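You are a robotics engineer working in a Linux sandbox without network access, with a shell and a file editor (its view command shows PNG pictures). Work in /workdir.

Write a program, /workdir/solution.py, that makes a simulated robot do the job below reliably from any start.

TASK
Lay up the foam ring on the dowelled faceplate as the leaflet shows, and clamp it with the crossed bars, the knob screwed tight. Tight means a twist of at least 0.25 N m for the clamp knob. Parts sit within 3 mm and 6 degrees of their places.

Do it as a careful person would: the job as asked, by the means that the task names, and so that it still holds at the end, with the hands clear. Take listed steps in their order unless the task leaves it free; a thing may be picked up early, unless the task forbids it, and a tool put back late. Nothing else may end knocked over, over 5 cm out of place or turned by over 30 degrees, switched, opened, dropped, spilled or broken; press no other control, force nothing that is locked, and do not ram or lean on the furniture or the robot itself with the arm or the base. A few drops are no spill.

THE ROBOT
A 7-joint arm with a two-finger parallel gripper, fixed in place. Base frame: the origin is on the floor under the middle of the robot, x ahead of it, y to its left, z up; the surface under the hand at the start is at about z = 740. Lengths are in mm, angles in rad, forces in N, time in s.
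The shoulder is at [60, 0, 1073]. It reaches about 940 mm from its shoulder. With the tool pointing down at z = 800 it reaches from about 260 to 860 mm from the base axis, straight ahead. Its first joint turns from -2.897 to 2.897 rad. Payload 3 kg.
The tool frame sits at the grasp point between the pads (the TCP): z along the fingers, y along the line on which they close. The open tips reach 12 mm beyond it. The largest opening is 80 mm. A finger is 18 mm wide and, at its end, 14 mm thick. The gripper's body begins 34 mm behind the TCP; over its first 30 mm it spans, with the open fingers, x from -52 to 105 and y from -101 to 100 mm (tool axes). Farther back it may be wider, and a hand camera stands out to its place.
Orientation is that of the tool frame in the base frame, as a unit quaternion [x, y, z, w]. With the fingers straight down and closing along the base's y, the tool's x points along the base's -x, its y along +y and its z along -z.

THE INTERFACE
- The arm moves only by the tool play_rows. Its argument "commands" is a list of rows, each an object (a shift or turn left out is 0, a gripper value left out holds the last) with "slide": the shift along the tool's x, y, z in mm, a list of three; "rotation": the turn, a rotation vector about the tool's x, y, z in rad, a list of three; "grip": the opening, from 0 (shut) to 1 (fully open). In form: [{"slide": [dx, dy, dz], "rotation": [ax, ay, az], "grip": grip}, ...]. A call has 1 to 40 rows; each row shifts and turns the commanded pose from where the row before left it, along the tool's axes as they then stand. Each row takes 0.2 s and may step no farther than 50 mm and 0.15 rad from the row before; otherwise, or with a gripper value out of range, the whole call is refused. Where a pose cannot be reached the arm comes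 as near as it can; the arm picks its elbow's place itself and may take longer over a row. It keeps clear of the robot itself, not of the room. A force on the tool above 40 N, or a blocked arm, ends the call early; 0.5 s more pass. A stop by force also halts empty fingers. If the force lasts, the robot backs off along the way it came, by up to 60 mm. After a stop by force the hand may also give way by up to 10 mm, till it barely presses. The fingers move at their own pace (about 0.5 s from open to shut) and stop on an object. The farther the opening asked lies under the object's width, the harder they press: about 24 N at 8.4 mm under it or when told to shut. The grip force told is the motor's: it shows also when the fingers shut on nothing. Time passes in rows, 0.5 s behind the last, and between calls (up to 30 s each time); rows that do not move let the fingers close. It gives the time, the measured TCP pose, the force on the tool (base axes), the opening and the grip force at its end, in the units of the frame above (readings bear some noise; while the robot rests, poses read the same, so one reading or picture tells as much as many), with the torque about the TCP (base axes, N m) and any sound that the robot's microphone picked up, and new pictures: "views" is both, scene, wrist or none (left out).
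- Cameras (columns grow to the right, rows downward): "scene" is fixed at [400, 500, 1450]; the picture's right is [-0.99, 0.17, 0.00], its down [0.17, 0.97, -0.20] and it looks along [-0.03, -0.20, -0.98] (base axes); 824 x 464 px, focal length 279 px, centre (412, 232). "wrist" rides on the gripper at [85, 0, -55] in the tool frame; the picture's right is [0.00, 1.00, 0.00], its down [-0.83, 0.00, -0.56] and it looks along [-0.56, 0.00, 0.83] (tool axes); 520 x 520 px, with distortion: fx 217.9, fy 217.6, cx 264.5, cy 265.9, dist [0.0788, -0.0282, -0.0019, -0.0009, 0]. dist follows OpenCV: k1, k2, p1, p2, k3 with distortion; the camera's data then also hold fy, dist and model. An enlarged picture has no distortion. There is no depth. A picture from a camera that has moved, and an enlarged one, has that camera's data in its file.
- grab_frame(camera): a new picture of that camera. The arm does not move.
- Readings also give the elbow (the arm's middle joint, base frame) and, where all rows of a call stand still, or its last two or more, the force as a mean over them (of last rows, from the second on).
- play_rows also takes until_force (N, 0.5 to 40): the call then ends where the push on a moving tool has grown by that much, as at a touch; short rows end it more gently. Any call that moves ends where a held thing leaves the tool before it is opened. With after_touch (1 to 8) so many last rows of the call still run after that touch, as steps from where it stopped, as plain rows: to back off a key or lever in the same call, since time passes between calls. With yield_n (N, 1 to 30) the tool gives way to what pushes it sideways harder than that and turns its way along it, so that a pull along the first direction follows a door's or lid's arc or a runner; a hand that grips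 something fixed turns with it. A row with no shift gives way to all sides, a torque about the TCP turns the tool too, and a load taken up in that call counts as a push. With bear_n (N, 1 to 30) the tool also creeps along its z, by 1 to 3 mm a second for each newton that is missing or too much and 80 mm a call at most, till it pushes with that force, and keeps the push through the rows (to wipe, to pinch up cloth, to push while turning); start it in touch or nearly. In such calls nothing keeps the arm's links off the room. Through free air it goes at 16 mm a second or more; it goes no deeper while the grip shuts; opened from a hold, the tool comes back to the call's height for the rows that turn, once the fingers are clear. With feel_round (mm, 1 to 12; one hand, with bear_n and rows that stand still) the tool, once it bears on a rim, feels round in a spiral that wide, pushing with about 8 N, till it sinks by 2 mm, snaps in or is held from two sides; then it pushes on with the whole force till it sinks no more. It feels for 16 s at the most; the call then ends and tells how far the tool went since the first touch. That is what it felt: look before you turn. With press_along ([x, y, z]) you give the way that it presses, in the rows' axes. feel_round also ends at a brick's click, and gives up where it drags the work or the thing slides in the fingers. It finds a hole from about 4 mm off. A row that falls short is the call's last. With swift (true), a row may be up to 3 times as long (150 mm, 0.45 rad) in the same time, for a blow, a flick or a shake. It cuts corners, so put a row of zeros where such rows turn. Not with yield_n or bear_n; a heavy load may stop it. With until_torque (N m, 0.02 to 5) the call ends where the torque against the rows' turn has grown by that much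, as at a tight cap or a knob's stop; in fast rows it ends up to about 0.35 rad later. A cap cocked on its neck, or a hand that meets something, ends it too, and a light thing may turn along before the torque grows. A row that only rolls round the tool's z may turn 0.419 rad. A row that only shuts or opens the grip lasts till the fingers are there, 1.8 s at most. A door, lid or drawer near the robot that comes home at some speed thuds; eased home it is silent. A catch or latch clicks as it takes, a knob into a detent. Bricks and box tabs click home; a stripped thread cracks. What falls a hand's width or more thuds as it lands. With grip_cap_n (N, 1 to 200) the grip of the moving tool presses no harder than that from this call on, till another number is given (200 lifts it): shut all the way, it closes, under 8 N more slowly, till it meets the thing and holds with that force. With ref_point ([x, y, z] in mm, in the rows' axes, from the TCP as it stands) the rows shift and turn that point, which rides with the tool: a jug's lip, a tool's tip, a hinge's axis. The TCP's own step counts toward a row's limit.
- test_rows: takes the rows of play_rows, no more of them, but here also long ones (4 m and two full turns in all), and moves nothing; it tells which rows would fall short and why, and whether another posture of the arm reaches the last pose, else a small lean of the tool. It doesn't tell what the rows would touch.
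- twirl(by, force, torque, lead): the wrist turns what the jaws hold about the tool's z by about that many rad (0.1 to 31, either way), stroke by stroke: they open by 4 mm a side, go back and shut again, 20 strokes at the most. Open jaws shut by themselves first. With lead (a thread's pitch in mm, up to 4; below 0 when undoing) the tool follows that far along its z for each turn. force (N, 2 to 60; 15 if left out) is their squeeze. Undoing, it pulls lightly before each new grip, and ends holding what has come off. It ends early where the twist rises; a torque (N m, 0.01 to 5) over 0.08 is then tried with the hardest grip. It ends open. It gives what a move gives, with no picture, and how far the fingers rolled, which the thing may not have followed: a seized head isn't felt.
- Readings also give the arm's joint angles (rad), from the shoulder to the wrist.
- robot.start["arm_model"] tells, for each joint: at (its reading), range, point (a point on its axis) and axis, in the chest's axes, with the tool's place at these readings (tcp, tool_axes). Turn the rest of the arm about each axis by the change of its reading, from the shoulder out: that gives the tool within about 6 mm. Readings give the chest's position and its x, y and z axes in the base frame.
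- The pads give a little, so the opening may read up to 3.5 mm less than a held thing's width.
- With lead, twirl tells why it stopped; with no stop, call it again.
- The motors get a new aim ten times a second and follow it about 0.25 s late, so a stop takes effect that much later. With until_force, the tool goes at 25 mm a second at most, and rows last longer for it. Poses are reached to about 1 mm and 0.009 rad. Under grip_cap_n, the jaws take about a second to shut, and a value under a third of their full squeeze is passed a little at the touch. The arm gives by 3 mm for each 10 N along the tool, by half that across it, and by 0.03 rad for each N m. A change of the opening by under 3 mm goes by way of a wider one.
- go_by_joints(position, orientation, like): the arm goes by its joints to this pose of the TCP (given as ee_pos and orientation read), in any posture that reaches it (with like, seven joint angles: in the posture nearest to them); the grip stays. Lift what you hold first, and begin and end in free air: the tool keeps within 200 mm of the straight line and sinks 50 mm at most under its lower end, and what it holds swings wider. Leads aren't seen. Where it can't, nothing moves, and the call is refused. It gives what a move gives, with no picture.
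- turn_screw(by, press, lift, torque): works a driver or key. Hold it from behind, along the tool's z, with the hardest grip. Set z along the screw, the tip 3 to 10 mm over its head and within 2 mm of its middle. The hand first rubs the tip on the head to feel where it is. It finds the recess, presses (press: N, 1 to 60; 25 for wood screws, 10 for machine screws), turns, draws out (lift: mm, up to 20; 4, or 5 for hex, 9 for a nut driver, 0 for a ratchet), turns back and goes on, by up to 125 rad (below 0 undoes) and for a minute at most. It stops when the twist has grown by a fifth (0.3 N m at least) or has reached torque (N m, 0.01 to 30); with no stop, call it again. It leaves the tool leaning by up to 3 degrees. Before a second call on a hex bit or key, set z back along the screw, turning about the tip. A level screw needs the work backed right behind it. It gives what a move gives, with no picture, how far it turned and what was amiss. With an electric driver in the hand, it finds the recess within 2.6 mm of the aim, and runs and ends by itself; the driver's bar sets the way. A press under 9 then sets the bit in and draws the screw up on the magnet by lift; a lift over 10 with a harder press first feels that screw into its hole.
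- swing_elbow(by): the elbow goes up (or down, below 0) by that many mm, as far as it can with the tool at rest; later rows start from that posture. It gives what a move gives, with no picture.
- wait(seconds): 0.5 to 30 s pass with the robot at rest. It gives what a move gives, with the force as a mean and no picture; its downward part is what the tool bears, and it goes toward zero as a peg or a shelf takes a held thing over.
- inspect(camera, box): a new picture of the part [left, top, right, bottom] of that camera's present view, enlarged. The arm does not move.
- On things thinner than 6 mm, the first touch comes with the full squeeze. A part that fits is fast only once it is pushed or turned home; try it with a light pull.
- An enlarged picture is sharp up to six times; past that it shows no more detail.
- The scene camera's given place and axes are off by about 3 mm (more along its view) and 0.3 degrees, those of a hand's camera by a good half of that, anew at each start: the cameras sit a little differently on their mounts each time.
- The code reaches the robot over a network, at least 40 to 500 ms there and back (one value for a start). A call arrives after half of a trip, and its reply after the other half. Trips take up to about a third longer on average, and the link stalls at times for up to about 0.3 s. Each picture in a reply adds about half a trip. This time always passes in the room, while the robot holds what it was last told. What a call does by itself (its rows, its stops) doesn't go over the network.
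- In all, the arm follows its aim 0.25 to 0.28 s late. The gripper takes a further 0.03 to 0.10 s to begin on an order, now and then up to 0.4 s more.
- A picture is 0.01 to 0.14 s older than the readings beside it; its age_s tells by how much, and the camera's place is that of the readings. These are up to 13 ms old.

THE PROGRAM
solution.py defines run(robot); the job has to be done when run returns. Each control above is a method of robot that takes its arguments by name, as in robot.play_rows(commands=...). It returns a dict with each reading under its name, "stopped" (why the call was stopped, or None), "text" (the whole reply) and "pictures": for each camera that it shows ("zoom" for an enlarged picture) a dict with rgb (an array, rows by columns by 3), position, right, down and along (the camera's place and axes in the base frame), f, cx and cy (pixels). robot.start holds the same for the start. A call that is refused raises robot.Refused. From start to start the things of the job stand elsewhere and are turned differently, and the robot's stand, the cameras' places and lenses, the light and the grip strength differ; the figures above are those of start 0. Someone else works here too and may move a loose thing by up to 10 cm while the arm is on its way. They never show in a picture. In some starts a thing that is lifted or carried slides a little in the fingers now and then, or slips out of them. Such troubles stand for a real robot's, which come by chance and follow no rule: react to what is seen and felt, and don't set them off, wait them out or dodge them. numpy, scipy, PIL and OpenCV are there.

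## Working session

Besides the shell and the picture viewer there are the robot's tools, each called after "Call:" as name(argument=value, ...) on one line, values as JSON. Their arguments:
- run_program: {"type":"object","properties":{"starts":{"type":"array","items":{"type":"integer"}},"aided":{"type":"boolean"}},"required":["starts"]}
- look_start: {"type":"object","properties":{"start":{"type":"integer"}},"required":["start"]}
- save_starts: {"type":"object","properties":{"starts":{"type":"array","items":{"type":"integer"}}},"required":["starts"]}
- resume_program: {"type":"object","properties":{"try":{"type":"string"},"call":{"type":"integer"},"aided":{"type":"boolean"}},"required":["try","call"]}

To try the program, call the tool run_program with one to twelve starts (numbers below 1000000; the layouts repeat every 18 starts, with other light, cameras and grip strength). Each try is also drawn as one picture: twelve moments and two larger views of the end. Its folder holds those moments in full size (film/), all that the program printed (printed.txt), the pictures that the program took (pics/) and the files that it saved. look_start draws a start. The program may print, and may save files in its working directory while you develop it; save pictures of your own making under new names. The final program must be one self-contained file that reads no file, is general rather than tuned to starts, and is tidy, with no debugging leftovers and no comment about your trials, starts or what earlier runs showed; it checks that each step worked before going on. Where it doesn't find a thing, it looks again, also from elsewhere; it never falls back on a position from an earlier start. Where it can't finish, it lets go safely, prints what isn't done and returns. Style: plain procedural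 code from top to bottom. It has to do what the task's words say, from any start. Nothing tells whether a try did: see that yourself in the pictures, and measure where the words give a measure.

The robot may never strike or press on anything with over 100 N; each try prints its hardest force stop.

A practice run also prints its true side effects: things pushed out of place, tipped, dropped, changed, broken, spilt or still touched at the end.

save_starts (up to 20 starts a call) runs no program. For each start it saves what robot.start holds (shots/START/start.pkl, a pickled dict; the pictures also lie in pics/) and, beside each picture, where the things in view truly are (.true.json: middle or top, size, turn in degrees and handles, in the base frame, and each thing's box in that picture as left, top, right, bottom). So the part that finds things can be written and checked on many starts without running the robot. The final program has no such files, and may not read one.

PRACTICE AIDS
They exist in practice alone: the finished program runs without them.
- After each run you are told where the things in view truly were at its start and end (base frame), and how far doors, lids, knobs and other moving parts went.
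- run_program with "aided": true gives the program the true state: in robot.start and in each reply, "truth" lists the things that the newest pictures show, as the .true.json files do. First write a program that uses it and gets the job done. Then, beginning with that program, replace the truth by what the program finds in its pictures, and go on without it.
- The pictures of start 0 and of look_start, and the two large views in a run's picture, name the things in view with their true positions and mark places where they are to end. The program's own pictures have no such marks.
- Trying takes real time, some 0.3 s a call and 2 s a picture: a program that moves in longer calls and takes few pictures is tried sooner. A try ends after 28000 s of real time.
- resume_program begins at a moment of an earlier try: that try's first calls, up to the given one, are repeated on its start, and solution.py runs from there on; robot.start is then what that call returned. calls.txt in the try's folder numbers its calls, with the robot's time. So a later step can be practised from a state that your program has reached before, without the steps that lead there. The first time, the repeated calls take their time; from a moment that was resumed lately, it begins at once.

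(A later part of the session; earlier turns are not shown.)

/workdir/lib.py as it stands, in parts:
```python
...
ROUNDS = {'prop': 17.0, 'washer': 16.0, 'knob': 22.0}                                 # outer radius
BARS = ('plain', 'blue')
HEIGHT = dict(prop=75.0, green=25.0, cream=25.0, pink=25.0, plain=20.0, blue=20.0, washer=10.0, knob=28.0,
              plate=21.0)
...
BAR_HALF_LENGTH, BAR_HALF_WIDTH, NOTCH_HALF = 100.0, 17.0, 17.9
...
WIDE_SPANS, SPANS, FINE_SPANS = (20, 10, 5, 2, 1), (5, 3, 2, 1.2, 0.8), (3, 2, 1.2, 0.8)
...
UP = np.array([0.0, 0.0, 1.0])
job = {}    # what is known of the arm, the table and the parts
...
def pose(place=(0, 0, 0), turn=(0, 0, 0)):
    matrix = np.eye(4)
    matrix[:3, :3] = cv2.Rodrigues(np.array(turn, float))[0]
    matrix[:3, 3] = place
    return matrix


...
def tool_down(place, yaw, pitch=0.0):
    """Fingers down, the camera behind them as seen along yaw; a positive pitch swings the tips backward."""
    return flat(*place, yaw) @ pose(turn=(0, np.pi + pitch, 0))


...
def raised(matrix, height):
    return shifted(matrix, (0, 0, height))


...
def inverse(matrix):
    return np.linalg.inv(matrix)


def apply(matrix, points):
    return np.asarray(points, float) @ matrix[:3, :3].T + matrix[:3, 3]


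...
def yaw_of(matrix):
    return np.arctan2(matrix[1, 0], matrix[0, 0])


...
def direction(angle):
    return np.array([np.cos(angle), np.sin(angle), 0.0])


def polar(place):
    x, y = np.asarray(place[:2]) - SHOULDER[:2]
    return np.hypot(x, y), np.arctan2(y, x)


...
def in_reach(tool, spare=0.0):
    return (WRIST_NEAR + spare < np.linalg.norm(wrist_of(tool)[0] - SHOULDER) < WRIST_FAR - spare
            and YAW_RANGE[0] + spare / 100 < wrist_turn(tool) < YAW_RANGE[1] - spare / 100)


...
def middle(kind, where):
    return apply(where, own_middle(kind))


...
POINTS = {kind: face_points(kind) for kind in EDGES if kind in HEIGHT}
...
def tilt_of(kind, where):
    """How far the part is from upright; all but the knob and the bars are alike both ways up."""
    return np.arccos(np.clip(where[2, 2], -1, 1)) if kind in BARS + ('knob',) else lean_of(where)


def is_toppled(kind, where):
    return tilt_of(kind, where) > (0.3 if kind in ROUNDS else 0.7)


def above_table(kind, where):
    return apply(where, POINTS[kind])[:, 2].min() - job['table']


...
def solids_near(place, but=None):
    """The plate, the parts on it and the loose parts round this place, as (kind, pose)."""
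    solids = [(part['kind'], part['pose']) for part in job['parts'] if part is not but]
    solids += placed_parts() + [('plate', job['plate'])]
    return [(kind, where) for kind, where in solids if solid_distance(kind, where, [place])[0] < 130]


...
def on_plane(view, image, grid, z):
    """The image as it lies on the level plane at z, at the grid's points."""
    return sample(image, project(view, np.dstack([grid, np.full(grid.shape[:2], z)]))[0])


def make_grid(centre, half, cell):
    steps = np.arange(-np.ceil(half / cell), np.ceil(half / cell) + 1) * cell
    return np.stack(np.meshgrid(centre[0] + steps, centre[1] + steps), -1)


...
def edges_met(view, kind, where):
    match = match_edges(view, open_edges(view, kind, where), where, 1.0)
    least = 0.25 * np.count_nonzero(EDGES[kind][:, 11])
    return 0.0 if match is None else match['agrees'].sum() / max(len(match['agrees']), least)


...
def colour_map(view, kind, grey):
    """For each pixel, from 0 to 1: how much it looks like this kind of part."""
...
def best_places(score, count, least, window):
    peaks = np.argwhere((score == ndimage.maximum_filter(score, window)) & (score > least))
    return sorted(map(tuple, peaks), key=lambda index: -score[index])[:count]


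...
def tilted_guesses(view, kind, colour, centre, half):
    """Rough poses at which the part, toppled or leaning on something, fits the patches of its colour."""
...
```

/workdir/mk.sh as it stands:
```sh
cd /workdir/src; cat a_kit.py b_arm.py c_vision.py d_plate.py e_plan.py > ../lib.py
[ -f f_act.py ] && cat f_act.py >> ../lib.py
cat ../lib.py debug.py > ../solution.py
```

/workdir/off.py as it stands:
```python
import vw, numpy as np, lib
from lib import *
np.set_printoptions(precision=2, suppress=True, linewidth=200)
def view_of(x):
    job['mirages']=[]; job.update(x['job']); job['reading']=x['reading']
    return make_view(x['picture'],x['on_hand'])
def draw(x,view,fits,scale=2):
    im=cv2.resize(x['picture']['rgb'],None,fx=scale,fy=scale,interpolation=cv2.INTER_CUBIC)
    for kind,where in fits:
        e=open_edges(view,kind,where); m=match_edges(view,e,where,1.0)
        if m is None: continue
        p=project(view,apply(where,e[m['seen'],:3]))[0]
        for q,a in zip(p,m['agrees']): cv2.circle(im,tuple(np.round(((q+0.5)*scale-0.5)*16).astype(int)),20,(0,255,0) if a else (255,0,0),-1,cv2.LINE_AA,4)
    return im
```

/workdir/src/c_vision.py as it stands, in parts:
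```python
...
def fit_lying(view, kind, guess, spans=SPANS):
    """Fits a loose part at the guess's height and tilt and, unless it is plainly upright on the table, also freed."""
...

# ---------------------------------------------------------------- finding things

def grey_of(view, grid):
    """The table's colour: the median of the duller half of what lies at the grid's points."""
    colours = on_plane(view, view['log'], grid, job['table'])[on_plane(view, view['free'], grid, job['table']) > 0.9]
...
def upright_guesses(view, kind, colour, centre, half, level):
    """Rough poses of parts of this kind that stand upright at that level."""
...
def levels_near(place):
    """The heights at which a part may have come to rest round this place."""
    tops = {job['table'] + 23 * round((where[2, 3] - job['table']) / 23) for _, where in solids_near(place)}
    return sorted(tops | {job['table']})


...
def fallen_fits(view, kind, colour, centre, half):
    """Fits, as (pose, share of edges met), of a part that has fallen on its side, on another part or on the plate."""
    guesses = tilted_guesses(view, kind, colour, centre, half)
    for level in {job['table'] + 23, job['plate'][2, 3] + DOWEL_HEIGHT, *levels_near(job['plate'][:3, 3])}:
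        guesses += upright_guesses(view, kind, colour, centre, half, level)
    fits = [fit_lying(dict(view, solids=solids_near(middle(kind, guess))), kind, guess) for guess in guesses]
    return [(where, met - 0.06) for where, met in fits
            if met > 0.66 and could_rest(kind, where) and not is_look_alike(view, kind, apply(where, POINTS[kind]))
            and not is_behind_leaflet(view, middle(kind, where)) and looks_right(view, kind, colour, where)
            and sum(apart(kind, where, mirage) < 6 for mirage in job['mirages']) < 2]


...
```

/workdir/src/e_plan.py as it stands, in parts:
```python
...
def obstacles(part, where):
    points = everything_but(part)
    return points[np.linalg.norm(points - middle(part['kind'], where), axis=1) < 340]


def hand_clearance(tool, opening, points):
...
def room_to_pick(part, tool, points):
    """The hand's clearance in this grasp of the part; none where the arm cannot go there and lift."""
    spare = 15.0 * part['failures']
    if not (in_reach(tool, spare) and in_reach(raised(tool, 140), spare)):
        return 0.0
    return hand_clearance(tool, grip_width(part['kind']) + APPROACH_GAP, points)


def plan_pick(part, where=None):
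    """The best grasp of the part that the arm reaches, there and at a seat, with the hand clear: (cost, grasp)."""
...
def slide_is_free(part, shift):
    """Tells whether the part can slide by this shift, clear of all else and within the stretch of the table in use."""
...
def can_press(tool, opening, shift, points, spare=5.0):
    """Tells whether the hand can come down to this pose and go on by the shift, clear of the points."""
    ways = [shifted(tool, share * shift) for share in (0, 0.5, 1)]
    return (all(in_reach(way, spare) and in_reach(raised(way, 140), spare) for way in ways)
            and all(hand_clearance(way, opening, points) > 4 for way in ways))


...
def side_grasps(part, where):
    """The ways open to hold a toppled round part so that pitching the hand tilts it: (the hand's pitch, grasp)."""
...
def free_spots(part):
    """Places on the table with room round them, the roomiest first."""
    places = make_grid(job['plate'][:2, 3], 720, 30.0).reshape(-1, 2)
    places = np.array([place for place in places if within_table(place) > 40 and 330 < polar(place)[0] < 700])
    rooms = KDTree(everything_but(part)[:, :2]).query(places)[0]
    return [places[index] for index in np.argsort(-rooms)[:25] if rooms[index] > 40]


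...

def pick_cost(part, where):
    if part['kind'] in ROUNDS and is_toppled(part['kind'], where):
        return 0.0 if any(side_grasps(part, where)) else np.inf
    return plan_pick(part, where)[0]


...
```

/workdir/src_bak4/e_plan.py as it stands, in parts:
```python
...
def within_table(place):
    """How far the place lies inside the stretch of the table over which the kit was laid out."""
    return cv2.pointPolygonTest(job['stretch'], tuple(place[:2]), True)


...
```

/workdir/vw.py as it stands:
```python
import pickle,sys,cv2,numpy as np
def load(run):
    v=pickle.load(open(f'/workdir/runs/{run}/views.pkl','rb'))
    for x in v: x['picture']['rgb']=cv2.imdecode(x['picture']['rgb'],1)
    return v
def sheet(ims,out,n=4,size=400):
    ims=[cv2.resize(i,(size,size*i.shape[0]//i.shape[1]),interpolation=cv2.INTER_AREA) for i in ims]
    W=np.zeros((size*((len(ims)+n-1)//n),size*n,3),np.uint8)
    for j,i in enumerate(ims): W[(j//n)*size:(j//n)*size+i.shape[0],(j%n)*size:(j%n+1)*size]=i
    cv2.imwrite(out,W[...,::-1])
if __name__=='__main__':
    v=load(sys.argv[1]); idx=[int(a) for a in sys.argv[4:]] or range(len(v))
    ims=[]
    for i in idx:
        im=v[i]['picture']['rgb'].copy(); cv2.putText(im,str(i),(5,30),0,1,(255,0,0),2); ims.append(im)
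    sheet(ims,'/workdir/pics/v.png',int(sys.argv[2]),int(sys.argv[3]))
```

View /workdir/pics/v.png

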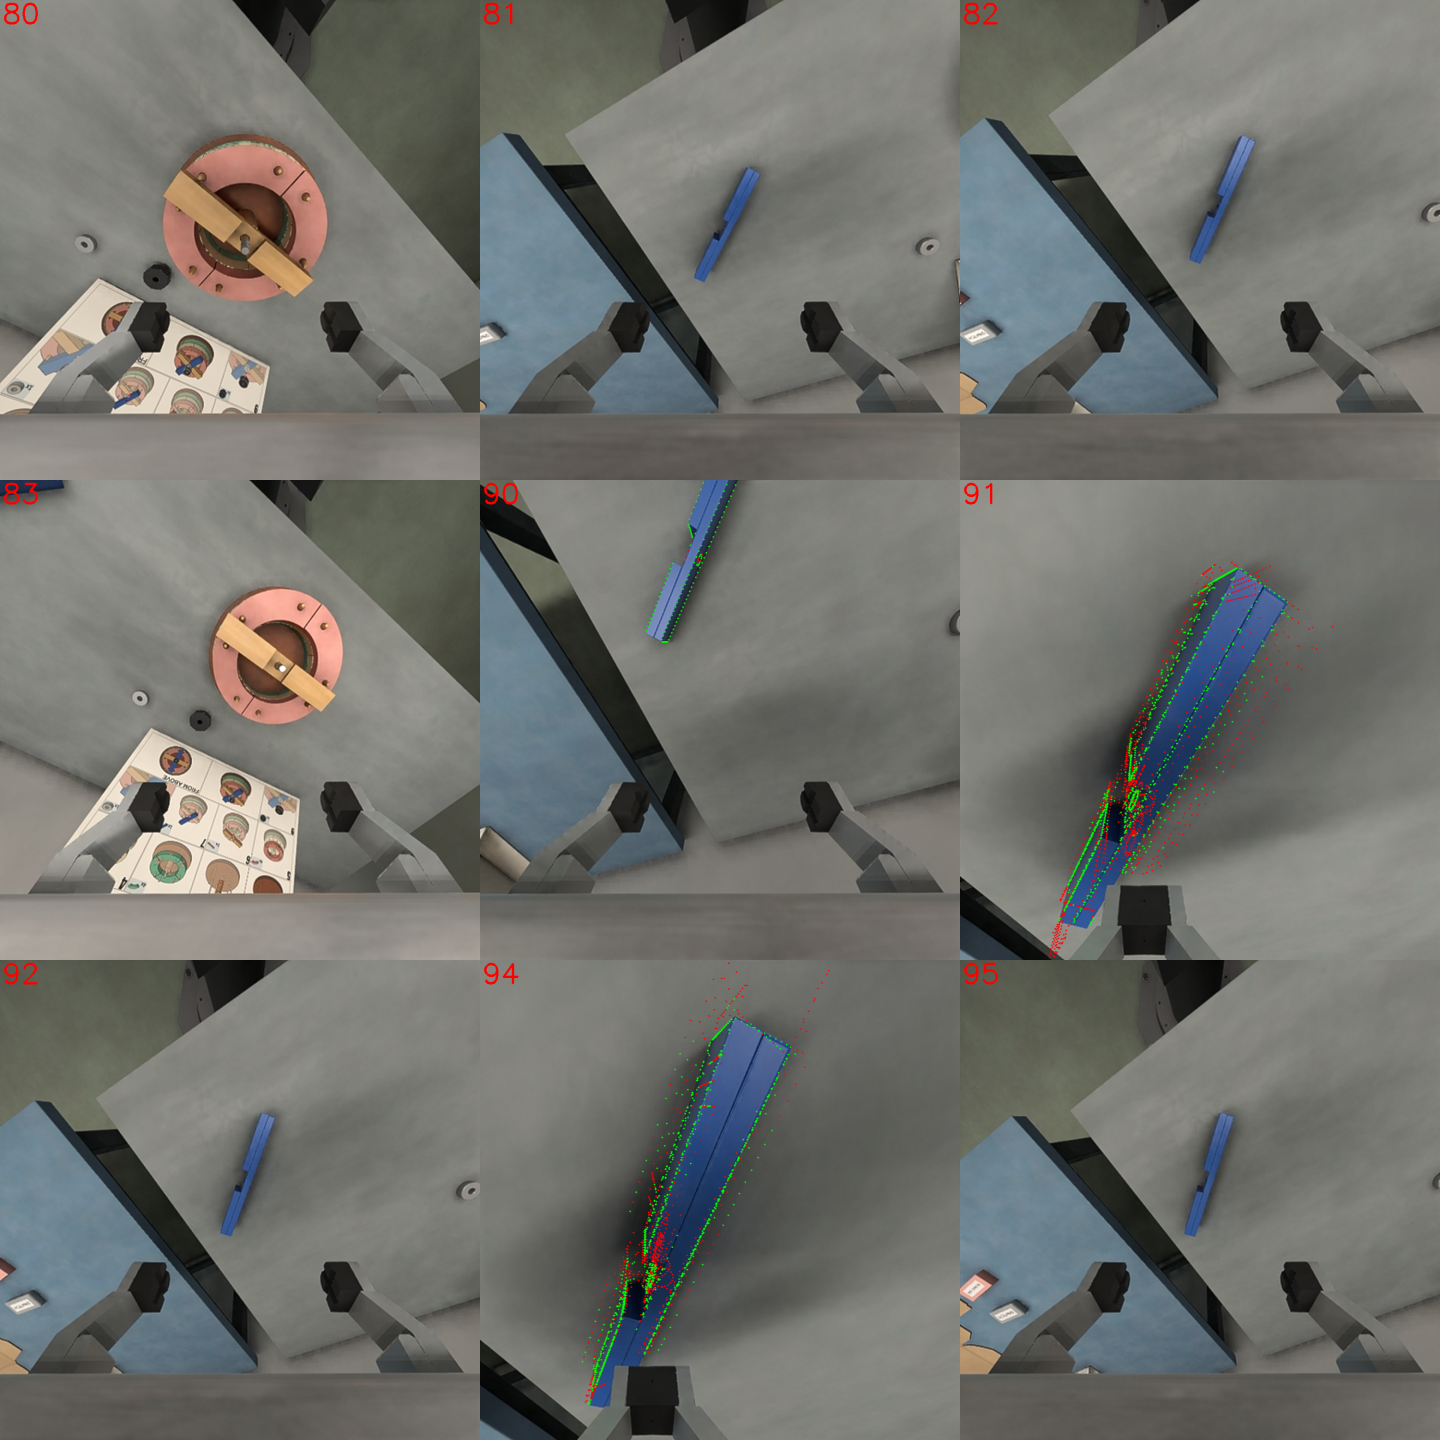

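```bash
cd /workdir; python3 - <<'E'
import glob,re
for f in sorted(glob.glob('runs/*/log.txt')):
    L=open(f).read().split('\n'); kind=None
    for i,l in enumerate(L):
        m=re.search(r' pick (\w+) True',l)
        if m: kind=m.group(1)
        if 'left the tool' in l or 'DROPPED' in l:
            nxt=[x for x in L[i:i+400] if ('FALLEN' in x and '[]' not in x) or re.search(r' pick \w+ True',x) or 'FELL True' in x][:1]
            z=re.search(r'z ([\d.]+)',l)
            print(f.split('/')[1],kind,'real' if 'left' in l else 'forced',z.group(1) if z else '', '|', nxt[0][12:110] if nxt else 'NEVER')
E
```

```text
021_start2 green real 933.5 | pick green True lean 0.00 turn 0.54 r 435
021_start5 prop real 908.6 | NEVER
021_start7 green real 934.5 | pick green True lean 0.00 turn -0.86 r 784
021_start7 cream real 897.4 | pick cream True lean 0.12 turn 0.29 r 331
024_start7 cream real 933.2 | pick cream True lean 0.25 turn -0.78 r 819
024_start9 prop real 982.4 | NEVER
025_start10 prop forced  | find_parts FALLEN prop [(array([461.4 , 800.76, 757.68]), np.float64(1.57), np.float64(0.94))]
025_start10 prop forced  | find_parts FALLEN prop [(array([ 95.71, 714.25, 771.25]), np.float64(1.43), np.float64(0.94)), (ar
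025_start11 prop real 983.9 | find_parts FALLEN prop [(array([ 653.17, -275.2 ,  757.59]), np.float64(1.57), np.float64(0.75)), 
025_start11 prop forced  | find_parts FALLEN prop [(array([ 653.17, -275.2 ,  757.59]), np.float64(1.57), np.float64(0.75)), 
025_start11 prop forced  | find_parts FALLEN prop [(array([863.8 , 163.28, 780.59]), np.float64(1.57), np.float64(0.88)), (ar
025_start12 prop forced  | find_parts FALLEN prop [(array([ 328.44, -595.71,  757.68]), np.float64(1.57), np.float64(0.75))]
025_start12 prop forced  | find_parts FALLEN prop [(array([ -28.64, -430.83,  782.05]), np.float64(1.49), np.float64(0.74))]
025_start9 prop forced  | find_parts FALLEN prop [(array([636.09, 486.02, 755.39]), np.float64(1.53), np.float64(0.76))]
025_start9 prop forced  | find_parts FALLEN prop [(array([147.57, 555.02, 781.27]), np.float64(1.48), np.float64(0.68))]
025_start9 prop real 958.9 | find_parts FALLEN prop [(array([229.68, 642.24, 754.35]), np.float64(1.42), np.float64(0.95))]
026_start13 prop real 987.0 | find_parts FALLEN prop [(array([436.84, 696.87, 757.58]), 1.57, 0.81)]
026_start13 prop forced  | find_parts FALLEN prop [(array([436.84, 696.87, 757.58]), 1.57, 0.81)]
026_start13 prop forced  | find_parts FALLEN prop [(array([412.9 , 280.61, 838.58]), 0.0, 0.96)]
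026_start13 green forced  | find_parts FALLEN green [(array([641.06,  77.63, 768.99]), 0.05, 0.9)]
026_start13 green forced  | find_parts FALLEN green [(array([528.49, 347.57, 765.58]), 0.0, 0.95)]
026_start13 green forced  | find_parts FALLEN green [(array([499.98, 357.22, 777.08]), 0.6, 1.0)]
026_start15 prop forced  | find_parts FALLEN prop [(array([663.42, 351.62, 760.54]), 1.57, 0.7)]
026_start15 prop forced  | find_parts FALLEN prop [(array([464.24, 156.13, 838.44]), 0.0, 0.93)]
026_start15 green forced  | find_parts FALLEN green [(array([544.32, 528.52, 765.44]), 0.0, 0.98), (array([325.  , 440.  , 765
026_start15 green forced  | find_parts FALLEN green [(array([544.25, 528.25, 765.44]), 0.0, 1.0), (array([326.77, 368.62, 776.
026_start15 green forced  | find_parts FALLEN green [(array([544.38, 528.56, 765.44]), 0.0, 1.0), (array([535.51,  81.41, 765.
026_start16 prop real 985.2 | find_parts FALLEN prop [(array([ 742.06, -114.08,  757.78]), 1.57, 0.74)]
026_start16 prop forced  | find_parts FALLEN prop [(array([ 742.06, -114.08,  757.78]), 1.57, 0.74)]
026_start16 prop forced  | find_parts FALLEN prop [(array([ 476.6 , -137.72,  774.13]), 1.57, 0.85)]
026_start9 prop forced  | find_parts FALLEN prop [(array([635.38, 474.55, 756.98]), 1.57, 0.82)]
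026_start9 prop forced  | find_parts FALLEN prop [(array([520.01, 353.08, 837.98]), 0.0, 0.89)]
026_start9 green forced  | find_parts FALLEN green [(array([390.12, 577.92, 764.98]), 0.0, 0.99), (array([328.53, 390.03, 764
026_start9 green forced  | find_parts FALLEN green [(array([389.85, 578.05, 764.98]), 0.0, 0.99), (array([358.96, 362.74, 764
026_start9 green forced  | find_parts FALLEN green [(array([561.22, 493.47, 764.98]), 0.0, 1.0), (array([359.04, 362.58, 764.
027_start16 prop real 986.5 | find_parts FALLEN prop [(array([780.46, -85.77, 757.81]), 1.57, 0.69)]
028_start10 cream forced  | find_parts FALLEN cream [(array([743.17, 267.92, 765.63]), 0.0, 0.9), (array([548.39, 220.13, 765.
028_start10 pink forced  | find_parts FALLEN pink [(array([572.62, 134.19, 765.63]), 0.0, 0.88), (array([690.56,  10.54, 765.
028_start10 pink real 933.2 | find_parts FALLEN pink [(array([690.35,  10.6 , 765.63]), 0.0, 0.97), (array([575.78, 132.82, 765.
028_start10 plain forced  | find_parts FALLEN plain [(array([ 89.25, 739.2 , 760.63]), 0.0, 0.93)]
028_start10 blue forced  | find_parts FALLEN blue [(array([877.94, 138.39, 760.63]), 0.0, 0.94)]
028_start10 washer forced  | find_parts FALLEN washer [(array([531.1 , 561.08, 750.63]), 0.0, 0.84)]
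028_start10 knob forced  | find_parts FALLEN knob [(array([688.21, 434.62, 740.63]), 3.14, 0.86)]
028_start10 knob real 935.6 | find_parts FALLEN knob [(array([632.53, 469.08, 740.63]), 3.14, 0.93)]
028_start12 cream forced  | find_parts FALLEN cream [(array([ 595.3 , -352.45,  765.66]), 0.0, 0.91), (array([ 664.4 , -534.42
028_start12 pink forced  | find_parts FALLEN pink [(array([ 497.7 , -534.47,  765.66]), 0.0, 0.99), (array([ 734.13, -419.05,
028_start12 plain forced  | find_parts FALLEN plain [(array([ 745.96, -470.57,  760.66]), 0.0, 0.98)]
028_start12 blue forced  | find_parts FALLEN blue [(array([-203.37, -401.31,  760.66]), 0.0, 0.9)]
028_start12 washer forced  | find_parts FALLEN washer [(array([ 585.86, -856.13,  756.66]), 1.33, 1.0), (array([ 394.97, -582.8
028_start12 knob forced  | find_parts FALLEN knob [(array([ 209.43, -569.5 ,  740.66]), 3.14, 0.85)]
028_start17 cream forced  | find_parts FALLEN cream [(array([705.28, 185.39, 765.38]), 0.0, 0.94), (array([515.08, 129.99, 765
028_start17 pink forced  | find_parts FALLEN pink [(array([800.98, 141.48, 765.38]), 0.0, 0.99), (array([563.9 ,  94.79, 765.
028_start17 plain forced  | find_parts FALLEN plain [(array([ 64.1 , 659.53, 760.38]), 0.0, 1.0)]
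028_start17 blue forced  | find_parts FALLEN blue [(array([805.87, -31.36, 760.38]), 0.0, 0.88)]
028_start17 washer forced  | find_parts FALLEN washer [(array([409.1 , 682.09, 750.38]), 0.0, 0.78)]
028_start17 knob forced  | find_parts FALLEN knob [(array([648.4 , 392.67, 762.38]), 1.57, 0.68)]
028_start17 knob real 936.6 | find_parts FALLEN knob [(array([-48.95, 590.59, 768.38]), 0.0, 0.71)]
028_start4 cream forced  | find_parts FALLEN cream [(array([391.52,  79.12, 765.69]), 0.0, 1.0), (array([589.78, -43.24, 765.
028_start4 pink forced  | find_parts FALLEN pink [(array([455.11, 638.56, 765.69]), 0.0, 1.0), (array([555.26, 412.96, 765.6
028_start4 plain forced  | find_parts FALLEN plain [(array([421.66, 725.5 , 760.69]), 0.0, 0.99)]
028_start4 blue forced  | find_parts FALLEN blue [(array([ 426.07, -242.22,  760.69]), 0.0, 0.9)]
028_start4 washer forced  | find_parts FALLEN washer [(array([712.8 ,  89.95, 750.69]), 0.0, 0.85)]
028_start4 knob forced  | find_parts FALLEN knob [(array([723.32, 206.38, 740.69]), 3.14, 0.86)]
029_start10 knob forced  | find_parts FALLEN knob [(array([521.49, 487.77, 740.63]), 3.14, 0.86)]
030_start1 knob forced  | find_parts FALLEN knob [(array([373.81, 589.15, 740.49]), 3.14, 0.76)]
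030_start10 knob forced  | find_parts FALLEN knob [(array([601.76, 477.37, 767.82]), 0.8, 0.87)]
030_start10 knob forced  | find_parts FALLEN knob [(array([432.81, 165.5 , 768.42]), 0.0, 0.8)]
030_start12 knob forced  | find_parts FALLEN knob [(array([ 428.84, -517.9 ,  740.7 ]), 3.14, 0.88)]
030_start12 knob forced  | find_parts FALLEN knob [(array([-195.33, -494.35,  740.7 ]), 3.14, 0.84)]
030_start4 knob forced  | find_parts FALLEN knob [(array([636.58, 169.32, 768.65]), 0.0, 0.89)]
030_start4 knob forced  | find_parts FALLEN knob [(array([636.53, 169.24, 768.65]), 0.0, 0.9)]
032_start1 knob forced  | find_parts FALLEN knob [(array([630.97, 511.03, 740.45]), 3.14, 0.77)]
032_start1 knob forced  | find_parts FALLEN knob [(array([663.52,  -0.59, 768.45]), 0.0, 0.89)]
032_start15 knob forced  | find_parts FALLEN knob [(array([642.46, 169.07, 768.43]), 0.0, 0.83)]
032_start15 knob forced  | find_parts FALLEN knob [(array([657.69, 502.25, 740.43]), 3.14, 0.8)]
032_start2 knob forced  | find_parts FALLEN knob [(array([ 645.29, -352.41,  768.71]), 0.0, 0.83)]
032_start2 knob forced  | find_parts FALLEN knob [(array([ 643.07, -351.89,  768.71]), 0.0, 0.82)]
032_start7 knob forced  | find_parts FALLEN knob [(array([580.38, 153.86, 768.58]), 0.0, 0.83)]
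032_start7 knob forced  | find_parts FALLEN knob [(array([581.51, 151.15, 768.58]), 0.0, 0.85)]
033_start109 green real 935.5 | find_parts FALLEN green [(array([582.74, 398.81, 765.72]), 0.0, 1.0), (array([558.61, 140.95, 765.
033_start111 green real 933.0 | find_parts FALLEN green [(array([285.49, 498.75, 765.86]), 0.0, 0.99)]
033_start116 pink real 932.8 | find_parts FALLEN pink [(array([581.09, -66.7 , 765.4 ]), 0.0, 0.99)]
033_start116 blue real 930.0 | find_parts FALLEN blue [(array([ 462.95, -178.65,  757.4 ]), 1.57, 0.9)]
```

```bash
cd /workdir; cat t5.py t11.py; python3 - <<'E'
from off import *
V=vw.load('033_start116')
for i in (81,82,95):
    x=V[i]; v=view_of(x); kind='blue'; colour=colour_map(v,kind,job['grey'])
    centre,half=(460,-213),280
    own = POINTS[kind].mean(0)
    grid, size = make_grid(centre, half, 3.0), np.linalg.norm(POINTS[kind] - own, axis=1).max()
    filled = ndimage.grey_closing(on_plane(v, colour * v['free'], grid, job['table'] + 20), 5)
    patches = cv2.GaussianBlur(filled, (0, 0), size / 8) - cv2.GaussianBlur(filled, (0, 0), size / 2)
    print(i,[(grid[j].round(),round(float(patches[j]),2)) for j in best_places(patches,8,0.1,int(size/3))])
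    g=tilted_guesses(v,kind,colour,centre,half)
    print(len(g),[(middle(kind,w).round(),round(tilt_of(kind,w),1),round(edges_met(v,kind,w),2)) for w in g][:16])
E
```

```text
from off import *
import time,sys
ims=[]
for a in sys.argv[1:]:
    run,kind,idx=a.split(':'); V=vw.load(run)
    for i in map(int,idx.split(',')):
        x=V[i]; v=view_of(x); t=time.time()
        job['parts']=[p for p in job['parts'] if p['kind']!=kind or (kind in SEGMENTS and lean_of(p['pose'])<0.01 and above_table(kind,p['pose'])<1)]
        job['mirages']=[]
        c=along_ray(eye_of(v),apply(v['camera'],(0,-10,100)),760)
        F=find_parts(v,kind,c,280,True)
        print(run,i,round(time.time()-t,1),[(apply(w,POINTS[kind].mean(0)),round(float(tilt_of(kind,w)),2),round(float(edges_met(dict(v,solids=solids_near(middle(kind,w))),kind,w)),2)) for w in F])
        ims.append(draw(x,v,[(kind,w) for w in F]))
vw.sheet(ims,'pics/v.png',3,520)
from off import *
import sys,time,re
for run in sys.argv[1:]:
    L=open(f'runs/{run}/log.txt').read().split('\n'); V=vw.load(run); n=None
    for l in L:
        m=re.search(r'VIEW (\d+)',l)
        if m: n=int(m.group(1))
        m=re.search(r'FALLEN (\w+) (.*)',l)
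        if m and m.group(2)!='[]' and m.group(1)!='knob':
            kind=m.group(1); x=V[n]; v=view_of(x); job['mirages']=[]; t=time.time()
            c=along_ray(eye_of(v),apply(v['camera'],(0,-10,100)),760)
            F=find_parts(v,kind,c,280,True)
            old=re.findall(r'\]\), ([\d.]+), ([\d.]+)',m.group(2))
            new=[(str(round(float(tilt_of(kind,w)),2)),str(round(float(edges_met(v,kind,w)),2))) for w in F]
            print(run,n,kind,'same' if sorted(old)==sorted(new) else (old,new),round(time.time()-t))
81 [(array([ 742., -495.]), 0.6), (array([ 376., -495.]), 0.56), (array([ 433., -150.]), 0.16)]
44 [(array([ 745., -487.,  766.]), np.float64(0.5), np.float64(0.34)), (array([ 745., -487.,  766.]), np.float64(0.5), np.float64(0.34)), (array([ 700., -452.,  806.]), np.float64(0.5), np.float64(0.32)), (array([ 700., -452.,  806.]), np.float64(0.5), np.float64(0.32)), (array([ 696., -448.,  808.]), np.float64(0.7), np.float64(0.32)), (array([ 696., -448.,  808.]), np.float64(0.7), np.float64(0.32)), (array([ 737., -492.,  766.]), np.float64(0.5), np.float64(0.32)), (array([ 737., -492.,  766.]), np.float64(0.5), np.float64(0.32)), (array([ 692., -454.,  808.]), np.float64(0.7), np.float64(0.32)), (array([ 692., -454.,  808.]), np.float64(0.7), np.float64(0.32)), (array([ 741., -495.,  766.]), np.float64(0.5), np.float64(0.32)), (array([ 741., -495.,  766.]), np.float64(0.5), np.float64(0.32)), (array([ 745., -494.,  766.]), np.float64(0.5), np.float64(0.3)), (array([ 745., -494.,  766.]), np.float64(0.5), np.float64(0.3)), (array([ 694., -462.,  806.]), np.float64(0.5), np.float64(0.29)), (array([ 376., -496.,  764.]), np.float64(0.3), np.float64(0.17))]
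82 [(array([ 742., -495.]), 0.56), (array([ 355., -495.]), 0.54), (array([ 433., -150.]), 0.15)]
43 [(array([ 696., -450.,  808.]), np.float64(0.7), np.float64(0.35)), (array([ 696., -450.,  808.]), np.float64(0.7), np.float64(0.35)), (array([ 738., -495.,  766.]), np.float64(0.5), np.float64(0.33)), (array([ 738., -495.,  766.]), np.float64(0.5), np.float64(0.33)), (array([ 749., -495.,  766.]), np.float64(0.5), np.float64(0.29)), (array([ 749., -495.,  766.]), np.float64(0.5), np.float64(0.29)), (array([ 747., -487.,  766.]), np.float64(0.5), np.float64(0.29)), (array([ 698., -454.,  806.]), np.float64(0.5), np.float64(0.29)), (array([ 698., -454.,  806.]), np.float64(0.5), np.float64(0.29)), (array([ 720., -484.,  785.]), np.float64(0.3), np.float64(0.28)), (array([ 720., -484.,  785.]), np.float64(0.3), np.float64(0.28)), (array([ 747., -487.,  766.]), np.float64(0.5), np.float64(0.28)), (array([ 698., -459.,  808.]), np.float64(0.7), np.float64(0.27)), (array([ 698., -459.,  808.]), np.float64(0.7), np.float64(0.27)), (array([ 700., -453.,  808.]), np.float64(0.7), np.float64(0.27)), (array([ 352., -500.,  764.]), np.float64(0.3), np.float64(0.24))]
95 [(array([ 343., -495.]), 0.54), (array([ 742., -495.]), 0.52), (array([ 397., -177.]), 0.12)]
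30 [(array([ 341., -499.,  764.]), np.float64(0.3), np.float64(0.22)), (array([ 341., -499.,  764.]), np.float64(0.3), np.float64(0.22)), (array([ 347., -500.,  764.]), np.float64(0.3), np.float64(0.2)), (array([ 347., -500.,  764.]), np.float64(0.3), np.float64(0.2)), (array([ 340., -499.,  764.]), np.float64(0.3), np.float64(0.19)), (array([ 340., -499.,  764.]), np.float64(0.3), np.float64(0.19)), (array([ 343., -496.,  766.]), np.float64(0.5), np.float64(0.19)), (array([ 343., -496.,  766.]), np.float64(0.5), np.float64(0.19)), (array([ 343., -499.,  764.]), np.float64(0.3), np.float64(0.18)), (array([ 343., -499.,  764.]), np.float64(0.3), np.float64(0.18)), (array([ 336., -495.,  766.]), np.float64(0.5), np.float64(0.16)), (array([ 336., -495.,  766.]), np.float64(0.5), np.float64(0.16)), (array([ 344., -482.,  785.]), np.float64(0.3), np.float64(0.15)), (array([ 344., -482.,  785.]), np.float64(0.3), np.float64(0.15)), (array([ 351., -493.,  766.]), np.float64(0.5), np.float64(0.12)), (array([ 695., -462.,  806.]), np.float64(0.5), np.float64(0.33))]
```

```bash
cd /workdir; python3 - <<'E'
p='src/c_vision.py'; s=open(p).read()
s=s.replace('''

# ---------------------------------------------------------------- finding things
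''','''

def rolled_over(kind, where):
    """For a bar, its poses on each of its other three long faces, at rest on the same level."""
    axis = pose((0, 0, -HEIGHT[kind] / 2))
    poses = [where @ axis @ pose(turn=(quarter * np.pi / 2, 0, 0)) @ inverse(axis) for quarter in (1, 2, 3)]
    return [raised(other, above_table(kind, where) - above_table(kind, other)) for other in poses if kind in BARS]


# ---------------------------------------------------------------- finding things
''')
s=s.replace('''        guesses += upright_guesses(view, kind, colour, centre, half, level)
    fits = [fit_lying(dict(view, solids=solids_near(middle(kind, guess))), kind, guess) for guess in guesses]
''','''        for guess in upright_guesses(view, kind, colour, centre, half, level):
            guesses += [guess] + rolled_over(kind, guess)
    fits = [fit_lying(dict(view, solids=solids_near(middle(kind, guess))), kind, guess, (9,) + SPANS)
            for guess in guesses]
''')
open(p,'w').write(s)
E
sh mk.sh; python3 - <<'E'
from off import *
V=vw.load('033_start116')
for i in (81,82,95,96,97,98,99):
    x=V[i]; v=view_of(x); kind='blue'; colour=colour_map(v,kind,job['grey'])
    centre,half=(460,-213),280
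    print(i,levels_near(job['plate'][:3,3]),job['table'])
    for g in upright_guesses(v,kind,colour,centre,half,job['table']):
        print('  ',middle(kind,g).round(),[round(fit_lying(v,kind,w,(9,)+SPANS)[1],2) for w in [g]+rolled_over(kind,g)],[round(fit_lying(v,kind,w)[1],2) for w in [g]+rolled_over(kind,g)])
E
```

```text
81 [np.float64(740.4029383813096), np.float64(763.4029383813096), np.float64(786.4029383813096), np.float64(809.4029383813096), np.float64(832.4029383813096), np.float64(855.4029383813096)] 740.4029383813096
   [ 460. -186.  760.] [np.float64(0.44), np.float64(0.79), np.float64(0.49), np.float64(0.88)] [np.float64(0.43), np.float64(0.79), np.float64(0.31), np.float64(0.86)]
   [ 391. -414.  760.] [np.float64(0.27), np.float64(0.4), np.float64(0.27), np.float64(0.46)] [np.float64(0.24), np.float64(0.22), np.float64(0.27), np.float64(0.27)]
   [ 304. -414.  760.] [np.float64(0.31), np.float64(0.25), np.float64(0.52), np.float64(0.28)] [np.float64(0.27), np.float64(0.25), np.float64(0.31), np.float64(0.28)]
   [ 352. -411.  760.] [np.float64(0.2), np.float64(0.24), np.float64(0.25), np.float64(0.48)] [np.float64(0.16), np.float64(0.24), np.float64(0.19), np.float64(0.28)]
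   [ 682. -411.  760.] [np.float64(0.24), np.float64(0.24), np.float64(0.5), np.float64(0.27)] [np.float64(0.23), np.float64(0.24), np.float64(0.24), np.float64(0.27)]
82 [np.float64(740.4029383813096), np.float64(763.4029383813096), np.float64(786.4029383813096), np.float64(809.4029383813096), np.float64(832.4029383813096), np.float64(855.4029383813096)] 740.4029383813096
   [ 460. -186.  760.] [np.float64(0.37), np.float64(0.87), np.float64(0.56), np.float64(0.77)] [np.float64(0.59), np.float64(0.85), np.float64(0.52), np.float64(0.79)]
   [ 415. -417.  760.] [np.float64(0.29), np.float64(0.42), np.float64(0.43), np.float64(0.51)] [np.float64(0.29), np.float64(0.21), np.float64(0.43), np.float64(0.27)]
   [ 304. -417.  760.] [np.float64(0.31), np.float64(0.25), np.float64(0.31), np.float64(0.3)] [np.float64(0.32), np.float64(0.25), np.float64(0.31), np.float64(0.29)]
   [ 460. -417.  760.] [np.float64(0.47), np.float64(0.22), np.float64(0.32), np.float64(0.49)] [np.float64(0.47), np.float64(0.22), np.float64(0.33), np.float64(0.29)]
   [ 358. -417.  760.] [np.float64(0.27), np.float64(0.2), np.float64(0.24), np.float64(0.27)] [np.float64(0.27), np.float64(0.21), np.float64(0.25), np.float64(0.27)]
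   [ 541. -417.  760.] [np.float64(0.39), np.float64(0.25), np.float64(0.54), np.float64(0.48)] [np.float64(0.4), np.float64(0.25), np.float64(0.46), np.float64(0.31)]
95 [np.float64(740.4029383813096), np.float64(763.4029383813096), np.float64(786.4029383813096), np.float64(809.4029383813096), np.float64(832.4029383813096), np.float64(855.4029383813096)] 740.4029383813096
   [ 430. -219.  760.] [np.float64(0.26), np.float64(0.95), np.float64(0.43), np.float64(0.84)] [np.float64(0.34), np.float64(0.97), np.float64(0.33), np.float64(0.87)]
   [ 460. -417.  760.] [np.float64(0.52), np.float64(0.25), np.float64(0.45), np.float64(0.5)] [np.float64(0.52), np.float64(0.25), np.float64(0.45), np.float64(0.31)]
   [ 406. -417.  760.] [np.float64(0.37), np.float64(0.22), np.float64(0.35), np.float64(0.29)] [np.float64(0.36), np.float64(0.22), np.float64(0.35), np.float64(0.29)]
   [ 367. -417.  760.] [np.float64(0.34), np.float64(0.21), np.float64(0.28), np.float64(0.27)] [np.float64(0.34), np.float64(0.21), np.float64(0.31), np.float64(0.28)]
   [ 301. -417.  760.] [np.float64(0.33), np.float64(0.25), np.float64(0.35), np.float64(0.31)] [np.float64(0.34), np.float64(0.25), np.float64(0.35), np.float64(0.31)]
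   [ 220. -495.  760.] [np.float64(0.25), np.float64(0.24), np.float64(0.2), np.float64(0.24)] [np.float64(0.17), np.float64(0.23), np.float64(0.12), np.float64(0.24)]
96 [np.float64(740.4029383813096), np.float64(763.4029383813096), np.float64(786.4029383813096), np.float64(809.4029383813096), np.float64(832.4029383813096), np.float64(855.4029383813096)] 740.4029383813096
97 [np.float64(740.4029383813096), np.float64(763.4029383813096), np.float64(786.4029383813096), np.float64(809.4029383813096), np.float64(832.4029383813096), np.float64(855.4029383813096)] 740.4029383813096
98 [np.float64(740.4029383813096), np.float64(763.4029383813096), np.float64(786.4029383813096), np.float64(809.4029383813096), np.float64(832.4029383813096), np.float64(855.4029383813096)] 740.4029383813096
   [ 427. -222.  760.] [np.float64(0.34), np.float64(0.88), np.float64(0.41), np.float64(0.79)] [np.float64(0.32), np.float64(0.6), np.float64(0.49), np.float64(0.55)]
   [ 307. -414.  760.] [np.float64(0.28), np.float64(0.28), np.float64(0.32), np.float64(0.31)] [np.float64(0.25), np.float64(0.27), np.float64(0.25), np.float64(0.3)]
   [ 355. -411.  760.] [np.float64(0.15), np.float64(0.23), np.float64(0.19), np.float64(0.25)] [np.float64(0.15), np.float64(0.23), np.float64(0.19), np.float64(0.25)]
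   [ 466. -411.  760.] [np.float64(0.23), np.float64(0.23), np.float64(0.25), np.float64(0.45)] [np.float64(0.23), np.float64(0.23), np.float64(0.25), np.float64(0.26)]
   [ 550. -411.  760.] [np.float64(0.19), np.float64(0.24), np.float64(0.41), np.float64(0.45)] [np.float64(0.23), np.float64(0.24), np.float64(0.24), np.float64(0.28)]
99 [np.float64(740.4029383813096), np.float64(763.4029383813096), np.float64(786.4029383813096), np.float64(809.4029383813096), np.float64(832.4029383813096), np.float64(855.4029383813096)] 740.4029383813096
```

```bash
cd /workdir; diff -r src src_bak6 | head -150; python3 t5.py 033_start116:blue:81,82,95,98,90,92
```

```text
diff -r src/c_vision.py src_bak6/c_vision.py
184,190d183
< def rolled_over(kind, where):
<     """For a bar, its poses on each of its other three long faces, at rest on the same level."""
<     axis = pose((0, 0, -HEIGHT[kind] / 2))
<     poses = [where @ axis @ pose(turn=(quarter * np.pi / 2, 0, 0)) @ inverse(axis) for quarter in (1, 2, 3)]
<     return [raised(other, above_table(kind, where) - above_table(kind, other)) for other in poses if kind in BARS]
< 
< 
365,368c358,359
<         for guess in upright_guesses(view, kind, colour, centre, half, level):
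<             guesses += [guess] + rolled_over(kind, guess)
<     fits = [fit_lying(dict(view, solids=solids_near(middle(kind, guess))), kind, guess, (9,) + SPANS)
<             for guess in guesses]
---
>         guesses += upright_guesses(view, kind, colour, centre, half, level)
>     fits = [fit_lying(dict(view, solids=solids_near(middle(kind, guess))), kind, guess) for guess in guesses]
diff -r src/e_plan.py src_bak6/e_plan.py
115,122c115
< def can_press(tool, opening, shift, points, spare=5.0):
<     """Tells whether the hand can come down to this pose and go on by the shift, clear of the points."""
<     ways = [shifted(tool, share * shift) for share in (0, 0.5, 1)]
<     return (all(in_reach(way, spare) and in_reach(raised(way, 140), spare) for way in ways)
<             and all(hand_clearance(way, opening, points) > 4 for way in ways))
< 
< 
< def plan_press(spots, shift, points, spare):
---
> def plan_press(spots, yaw, shift, points, spare=5.0):
125,137c118,122
<     tools = (tool_down(spot, polar(spot)[1] + turn, lean) @ pose((9 * np.sign(lean), 0, -12))
<              for lean, spot, turn in itertools.product(leans, spots, turns))
<     return next((tool for tool in tools if can_press(tool, 0.0, shift, points, spare)), None)
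< 
< 
< def plan_fingertip(where, shift, points):
<     """A pose in which one open finger rests on the segment and can go on by this shift, the hand beside the stud."""
<     points = points[points[:, 2] > where[2, 3] + 5]
<     rolls, radii, angles = (0.1, 0.2, 0.3), (78, 86, 94), (0.0, 0.55, -0.55)
<     for roll, radius, angle, side in itertools.product(rolls, radii, angles, (1, -1)):
<         tip = shifted(where, -shift / 2) @ tool_down(radius * direction(angle), angle + side * np.pi / 2)
<         tool = tip @ pose(turn=(side * roll, 0, 0)) @ pose((0, -side * 54, -12))
<         if can_press(tool, 80.0, shift, points):
---
>     for lean, spot, turn in itertools.product(leans, spots, turns):
>         tool = tool_down(spot, yaw + turn, lean) @ pose((9 * np.sign(lean), 0, -12))
>         ways = [shifted(tool, share * shift) for share in (0, 0.5, 1)]
>         if (all(in_reach(way, spare) and in_reach(raised(way, 140), spare) for way in ways)
>                 and all(hand_clearance(way, 0.0, points) > 5 for way in ways)):
233c218
<                 tool = plan_press(spots, shift, points, 5 + 15.0 * part['failures'])
---
>                 tool = plan_press(spots, polar(spots[0])[1], shift, points, 5 + 15.0 * part['failures'])
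diff -r src/f_act.py src_bak6/f_act.py
309,314c309,316
< def ease_outward(seat, aside, depth, points):
<     """Presses a fingertip on the segment at this seat and draws it outward, and a little aside, on its dowels."""
<     where = job['plate'] @ seat
<     shift = 9 * direction(yaw_of(where) + aside)
<     tool = plan_fingertip(where, shift, points)
<     if tool is None or not go_to(at_height(tool, travel_height(0)), opening=80):
---
> def ease_outward(kind, seat, side, hung, depth):
>     """Presses lightly on a segment and draws it outward on its dowels, beside one that hangs over that seat."""
>     where, height = job['plate'] @ seat, 40 if hung is seat else 0
>     angles = (0.52 * side, 0.6 * side, 0.0) if kind == 'cream' else (0.0,)
>     spots = apply(where, [(SEGMENTS[kind][0] - 12) * direction(angle) for angle in angles])
>     points = np.vstack([stack_points()] + [apply(raised(job['plate'] @ hung, 25), POINTS[kind])] * (hung is not seat))
>     tool = plan_press(spots, yaw_of(where), height * UP, points[points[:, 2] > where[2, 3] + 5])
>     if tool is None or not go_to(raised(tool, height + 12), opening=0):
316,320c318,321
<     creep(raised(tool, 30), 4.0, 4)
<     creep(raised(tool, -6), 1.5, 8)
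<     pressed = raised(job['aim'], -depth)
<     follow([pressed, shifted(pressed, shift), shifted(pressed, shift + 8 * UP)], 1.5)
<     follow([at_height(tool, travel_height(0))] * 3)
---
>     creep(raised(tool, -4), 1.5, 2.5)
>     pressed, outward = raised(job['aim'], -depth), 4 * where[:3, 0]
>     follow([pressed, shifted(pressed, outward), shifted(pressed, outward + 8 * UP)], 1.5)
>     follow([at_height(tool, job['plate'][2, 3] + 165)] * 3)
326,327c327
<     points, hung = everything_but(None), apply(raised(job['plate'] @ seat, HEIGHT[kind]), POINTS[kind])
<     for aside, depth in ((0.35, 3.5), (0.0, 2.5), (0.35, 4.5), (0.0, 3.5)):
---
>     for side, depth in ((1, 1.5), (-1, 2.5), (1, 3.5), (-1, 3.5)):
329,330c329,330
<             ease_outward(other, aside * np.sign(yaw_of(inverse(seat) @ other)), depth, np.vstack([points, hung]))
<         ease_outward(seat, 0.0, depth, points)
---
>             ease_outward(kind, other, np.sign(yaw_of(inverse(other) @ seat)), seat, depth)
>         ease_outward(kind, seat, side, seat, depth)
033_start116 81 13.4 [(array([ 452.55, -187.32,  757.4 ]), 1.57, 0.88)]
033_start116 82 16.4 [(array([ 457.49, -182.47,  757.4 ]), 1.57, 0.87)]
033_start116 95 24.7 [(array([ 432.76, -220.05,  757.4 ]), 1.57, 0.95)]
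033_start116 98 9.1 [(array([ 427.57, -213.69,  757.4 ]), 1.57, 0.88)]
033_start116 90 14.2 [(array([ 457.95, -182.83,  757.4 ]), 1.57, 0.9)]
033_start116 92 21.0 [(array([ 444.02, -201.61,  757.4 ]), 1.57, 0.95)]
```

```bash
cd /workdir; python3 - <<'E'
p='src/e_plan.py'; s=open(p).read()
s=s.replace('''def pick_cost(part, where):''','''def plan_tipping(part):
    """The start and the rising shift of a push that tips a segment or bar from its edge onto its bottom, or None."""
    kind, where = part['kind'], part['pose']
    own, points = apply(where, POINTS[kind]), obstacles(part, where)
    height, back = own[:, 2].max() - job['table'], np.arctan2(-where[1, 2], -where[0, 2])
    for yaw, turn in itertools.product((back,) if kind in BARS else (back, back + np.pi), (0, np.pi)):
        way = direction(yaw)
        place = own.mean(0) + ((own - own.mean(0)) @ way).min() * way - 17 * way
        tool = tool_down((*place[:2], job['table'] + 0.65 * height + 6.5), yaw + turn)
        shift = (12 + 0.65 * height) * (way + 0.7 * UP)
        if (slide_is_free(part, height * way) and can_press(tool, TIPPING_OPENING, shift, points)
                and hand_clearance(tool, TIPPING_OPENING, own) > 4):
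            return tool, shift
    return None


def laying_paths(part, pitch):
    """The paths by which the hand, at first so pitched, can lay down a bar that hangs from it, its foot on the table."""
    place, length = middle(part['kind'], part['pose']), BAR_HALF_LENGTH + BAR_END_GRASP
    spots = sorted(free_spots(part), key=lambda spot: np.linalg.norm(spot - place[:2]))
    for spot, turn in itertools.product(spots, (0.0, 0.5, -0.5, 1.0, -1.0)):
        yaw, centre = polar(spot)[1] + turn + 2.9 * (pitch > 0), np.r_[spot, job['table']]
        way, points = np.sign(pitch) * direction(yaw), obstacles(part, pose(centre))
        path = [tool_down(centre + length * ((1.1 * np.sin(tilt) - 0.55) * way + np.cos(tilt) * UP), yaw, lean)
                for tilt, lean in np.linspace((PAST_UPRIGHT, pitch), (1.47, 0.0), 14)]
        if (all(within_table(centre + end * way) > 0 for end in (-length / 2, length / 2))
                and np.linalg.norm(points[:, :2] - spot, axis=1).min(initial=999) > 0.7 * length
                and all(in_reach(tool, 25) and hand_clearance(tool, 60, points) > 4 for tool in path)):
            yield path


def plan_turning_over(part):
    """A grasp at one end of a bar that lies upside down, and a path that lays it down the right way up, or None."""
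    where, points = part['pose'], obstacles(part, part['pose'])
    for pitch, end in itertools.product((0.8, 0.6, 0.45, -0.35, 0.3), (1, -1)):
        yaw = yaw_of(where) + np.pi * (end * pitch < 0)
        tool = tool_down(apply(where, (end * BAR_END_GRASP, 0, -16.5)), yaw, pitch)
        if room_to_pick(part, tool, points) > 3.5:
            for path in laying_paths(part, pitch - np.sign(pitch) * (np.pi / 2 + PAST_UPRIGHT)):
                return inverse(where) @ tool, path
    return None


def pick_cost(part, where):''')
s=s.replace('''    if part['kind'] in ROUNDS and is_toppled(part['kind'], where):
        return 0.0 if any(side_grasps(part, where)) else np.inf
    return plan_pick(part, where)[0]
''','''    """How awkward it would be to pick the part, or to put it right, if it lay there."""
    kind, moved = part['kind'], dict(part, pose=where, moved_from=part)
    if kind in ROUNDS and is_toppled(kind, where):
        return 0.0 if any(side_grasps(part, where)) else np.inf
    return plan_pick(part, where)[0]
''')
open(p,'w').write(s)
E
grep -n "def pick_cost" -A32 src/e_plan.py
```

```text
254:def pick_cost(part, where):
255-    """How awkward it would be to pick the part, or to put it right, if it lay there."""
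256-    kind, moved = part['kind'], dict(part, pose=where, moved_from=part)
257-    if kind in ROUNDS and is_toppled(kind, where):
258-        return 0.0 if any(side_grasps(part, where)) else np.inf
259-    return plan_pick(part, where)[0]
260-
261-
262-def plan_slide(part):
263-    """A shift that brings the part to where it can be picked, with the pose for pressing on it, or None.
264-
265-    A segment or bar that stands on its edge is tipped over by such a shift."""
266-    kind, where = part['kind'], part['pose']
267-    toppled, spots = is_toppled(kind, where), press_spots(kind, where)
268-    tipping = toppled and kind not in ROUNDS
269-    angles = np.arctan2(-where[1, 2], -where[0, 2]) + np.array([0, np.pi]) if tipping else np.arange(16) * np.pi / 8
270-    best, least = None, np.inf
271-    for distance, angle in itertools.product((35,) if tipping else (15, 28, 45, 70, 100, 140), angles):
272-        shift = distance * direction(angle)
273-        if distance / 30 < least - 1e-6 and slide_is_free(part, shift):
274-            cost = distance / 30 + (0.0 if tipping else pick_cost(part, shifted(where, shift)))
275-            if cost < least:
276-                shift = min(distance, 35 if toppled else 140) * direction(angle)
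277-                points = obstacles(part, shifted(where, shift / 2))
278-                tool = plan_press(spots, shift, points, 5 + 15.0 * part['failures'])
279-                if tool is not None:
280-                    best, least = (shift, tool), cost
281-    return best
282-
283-
```

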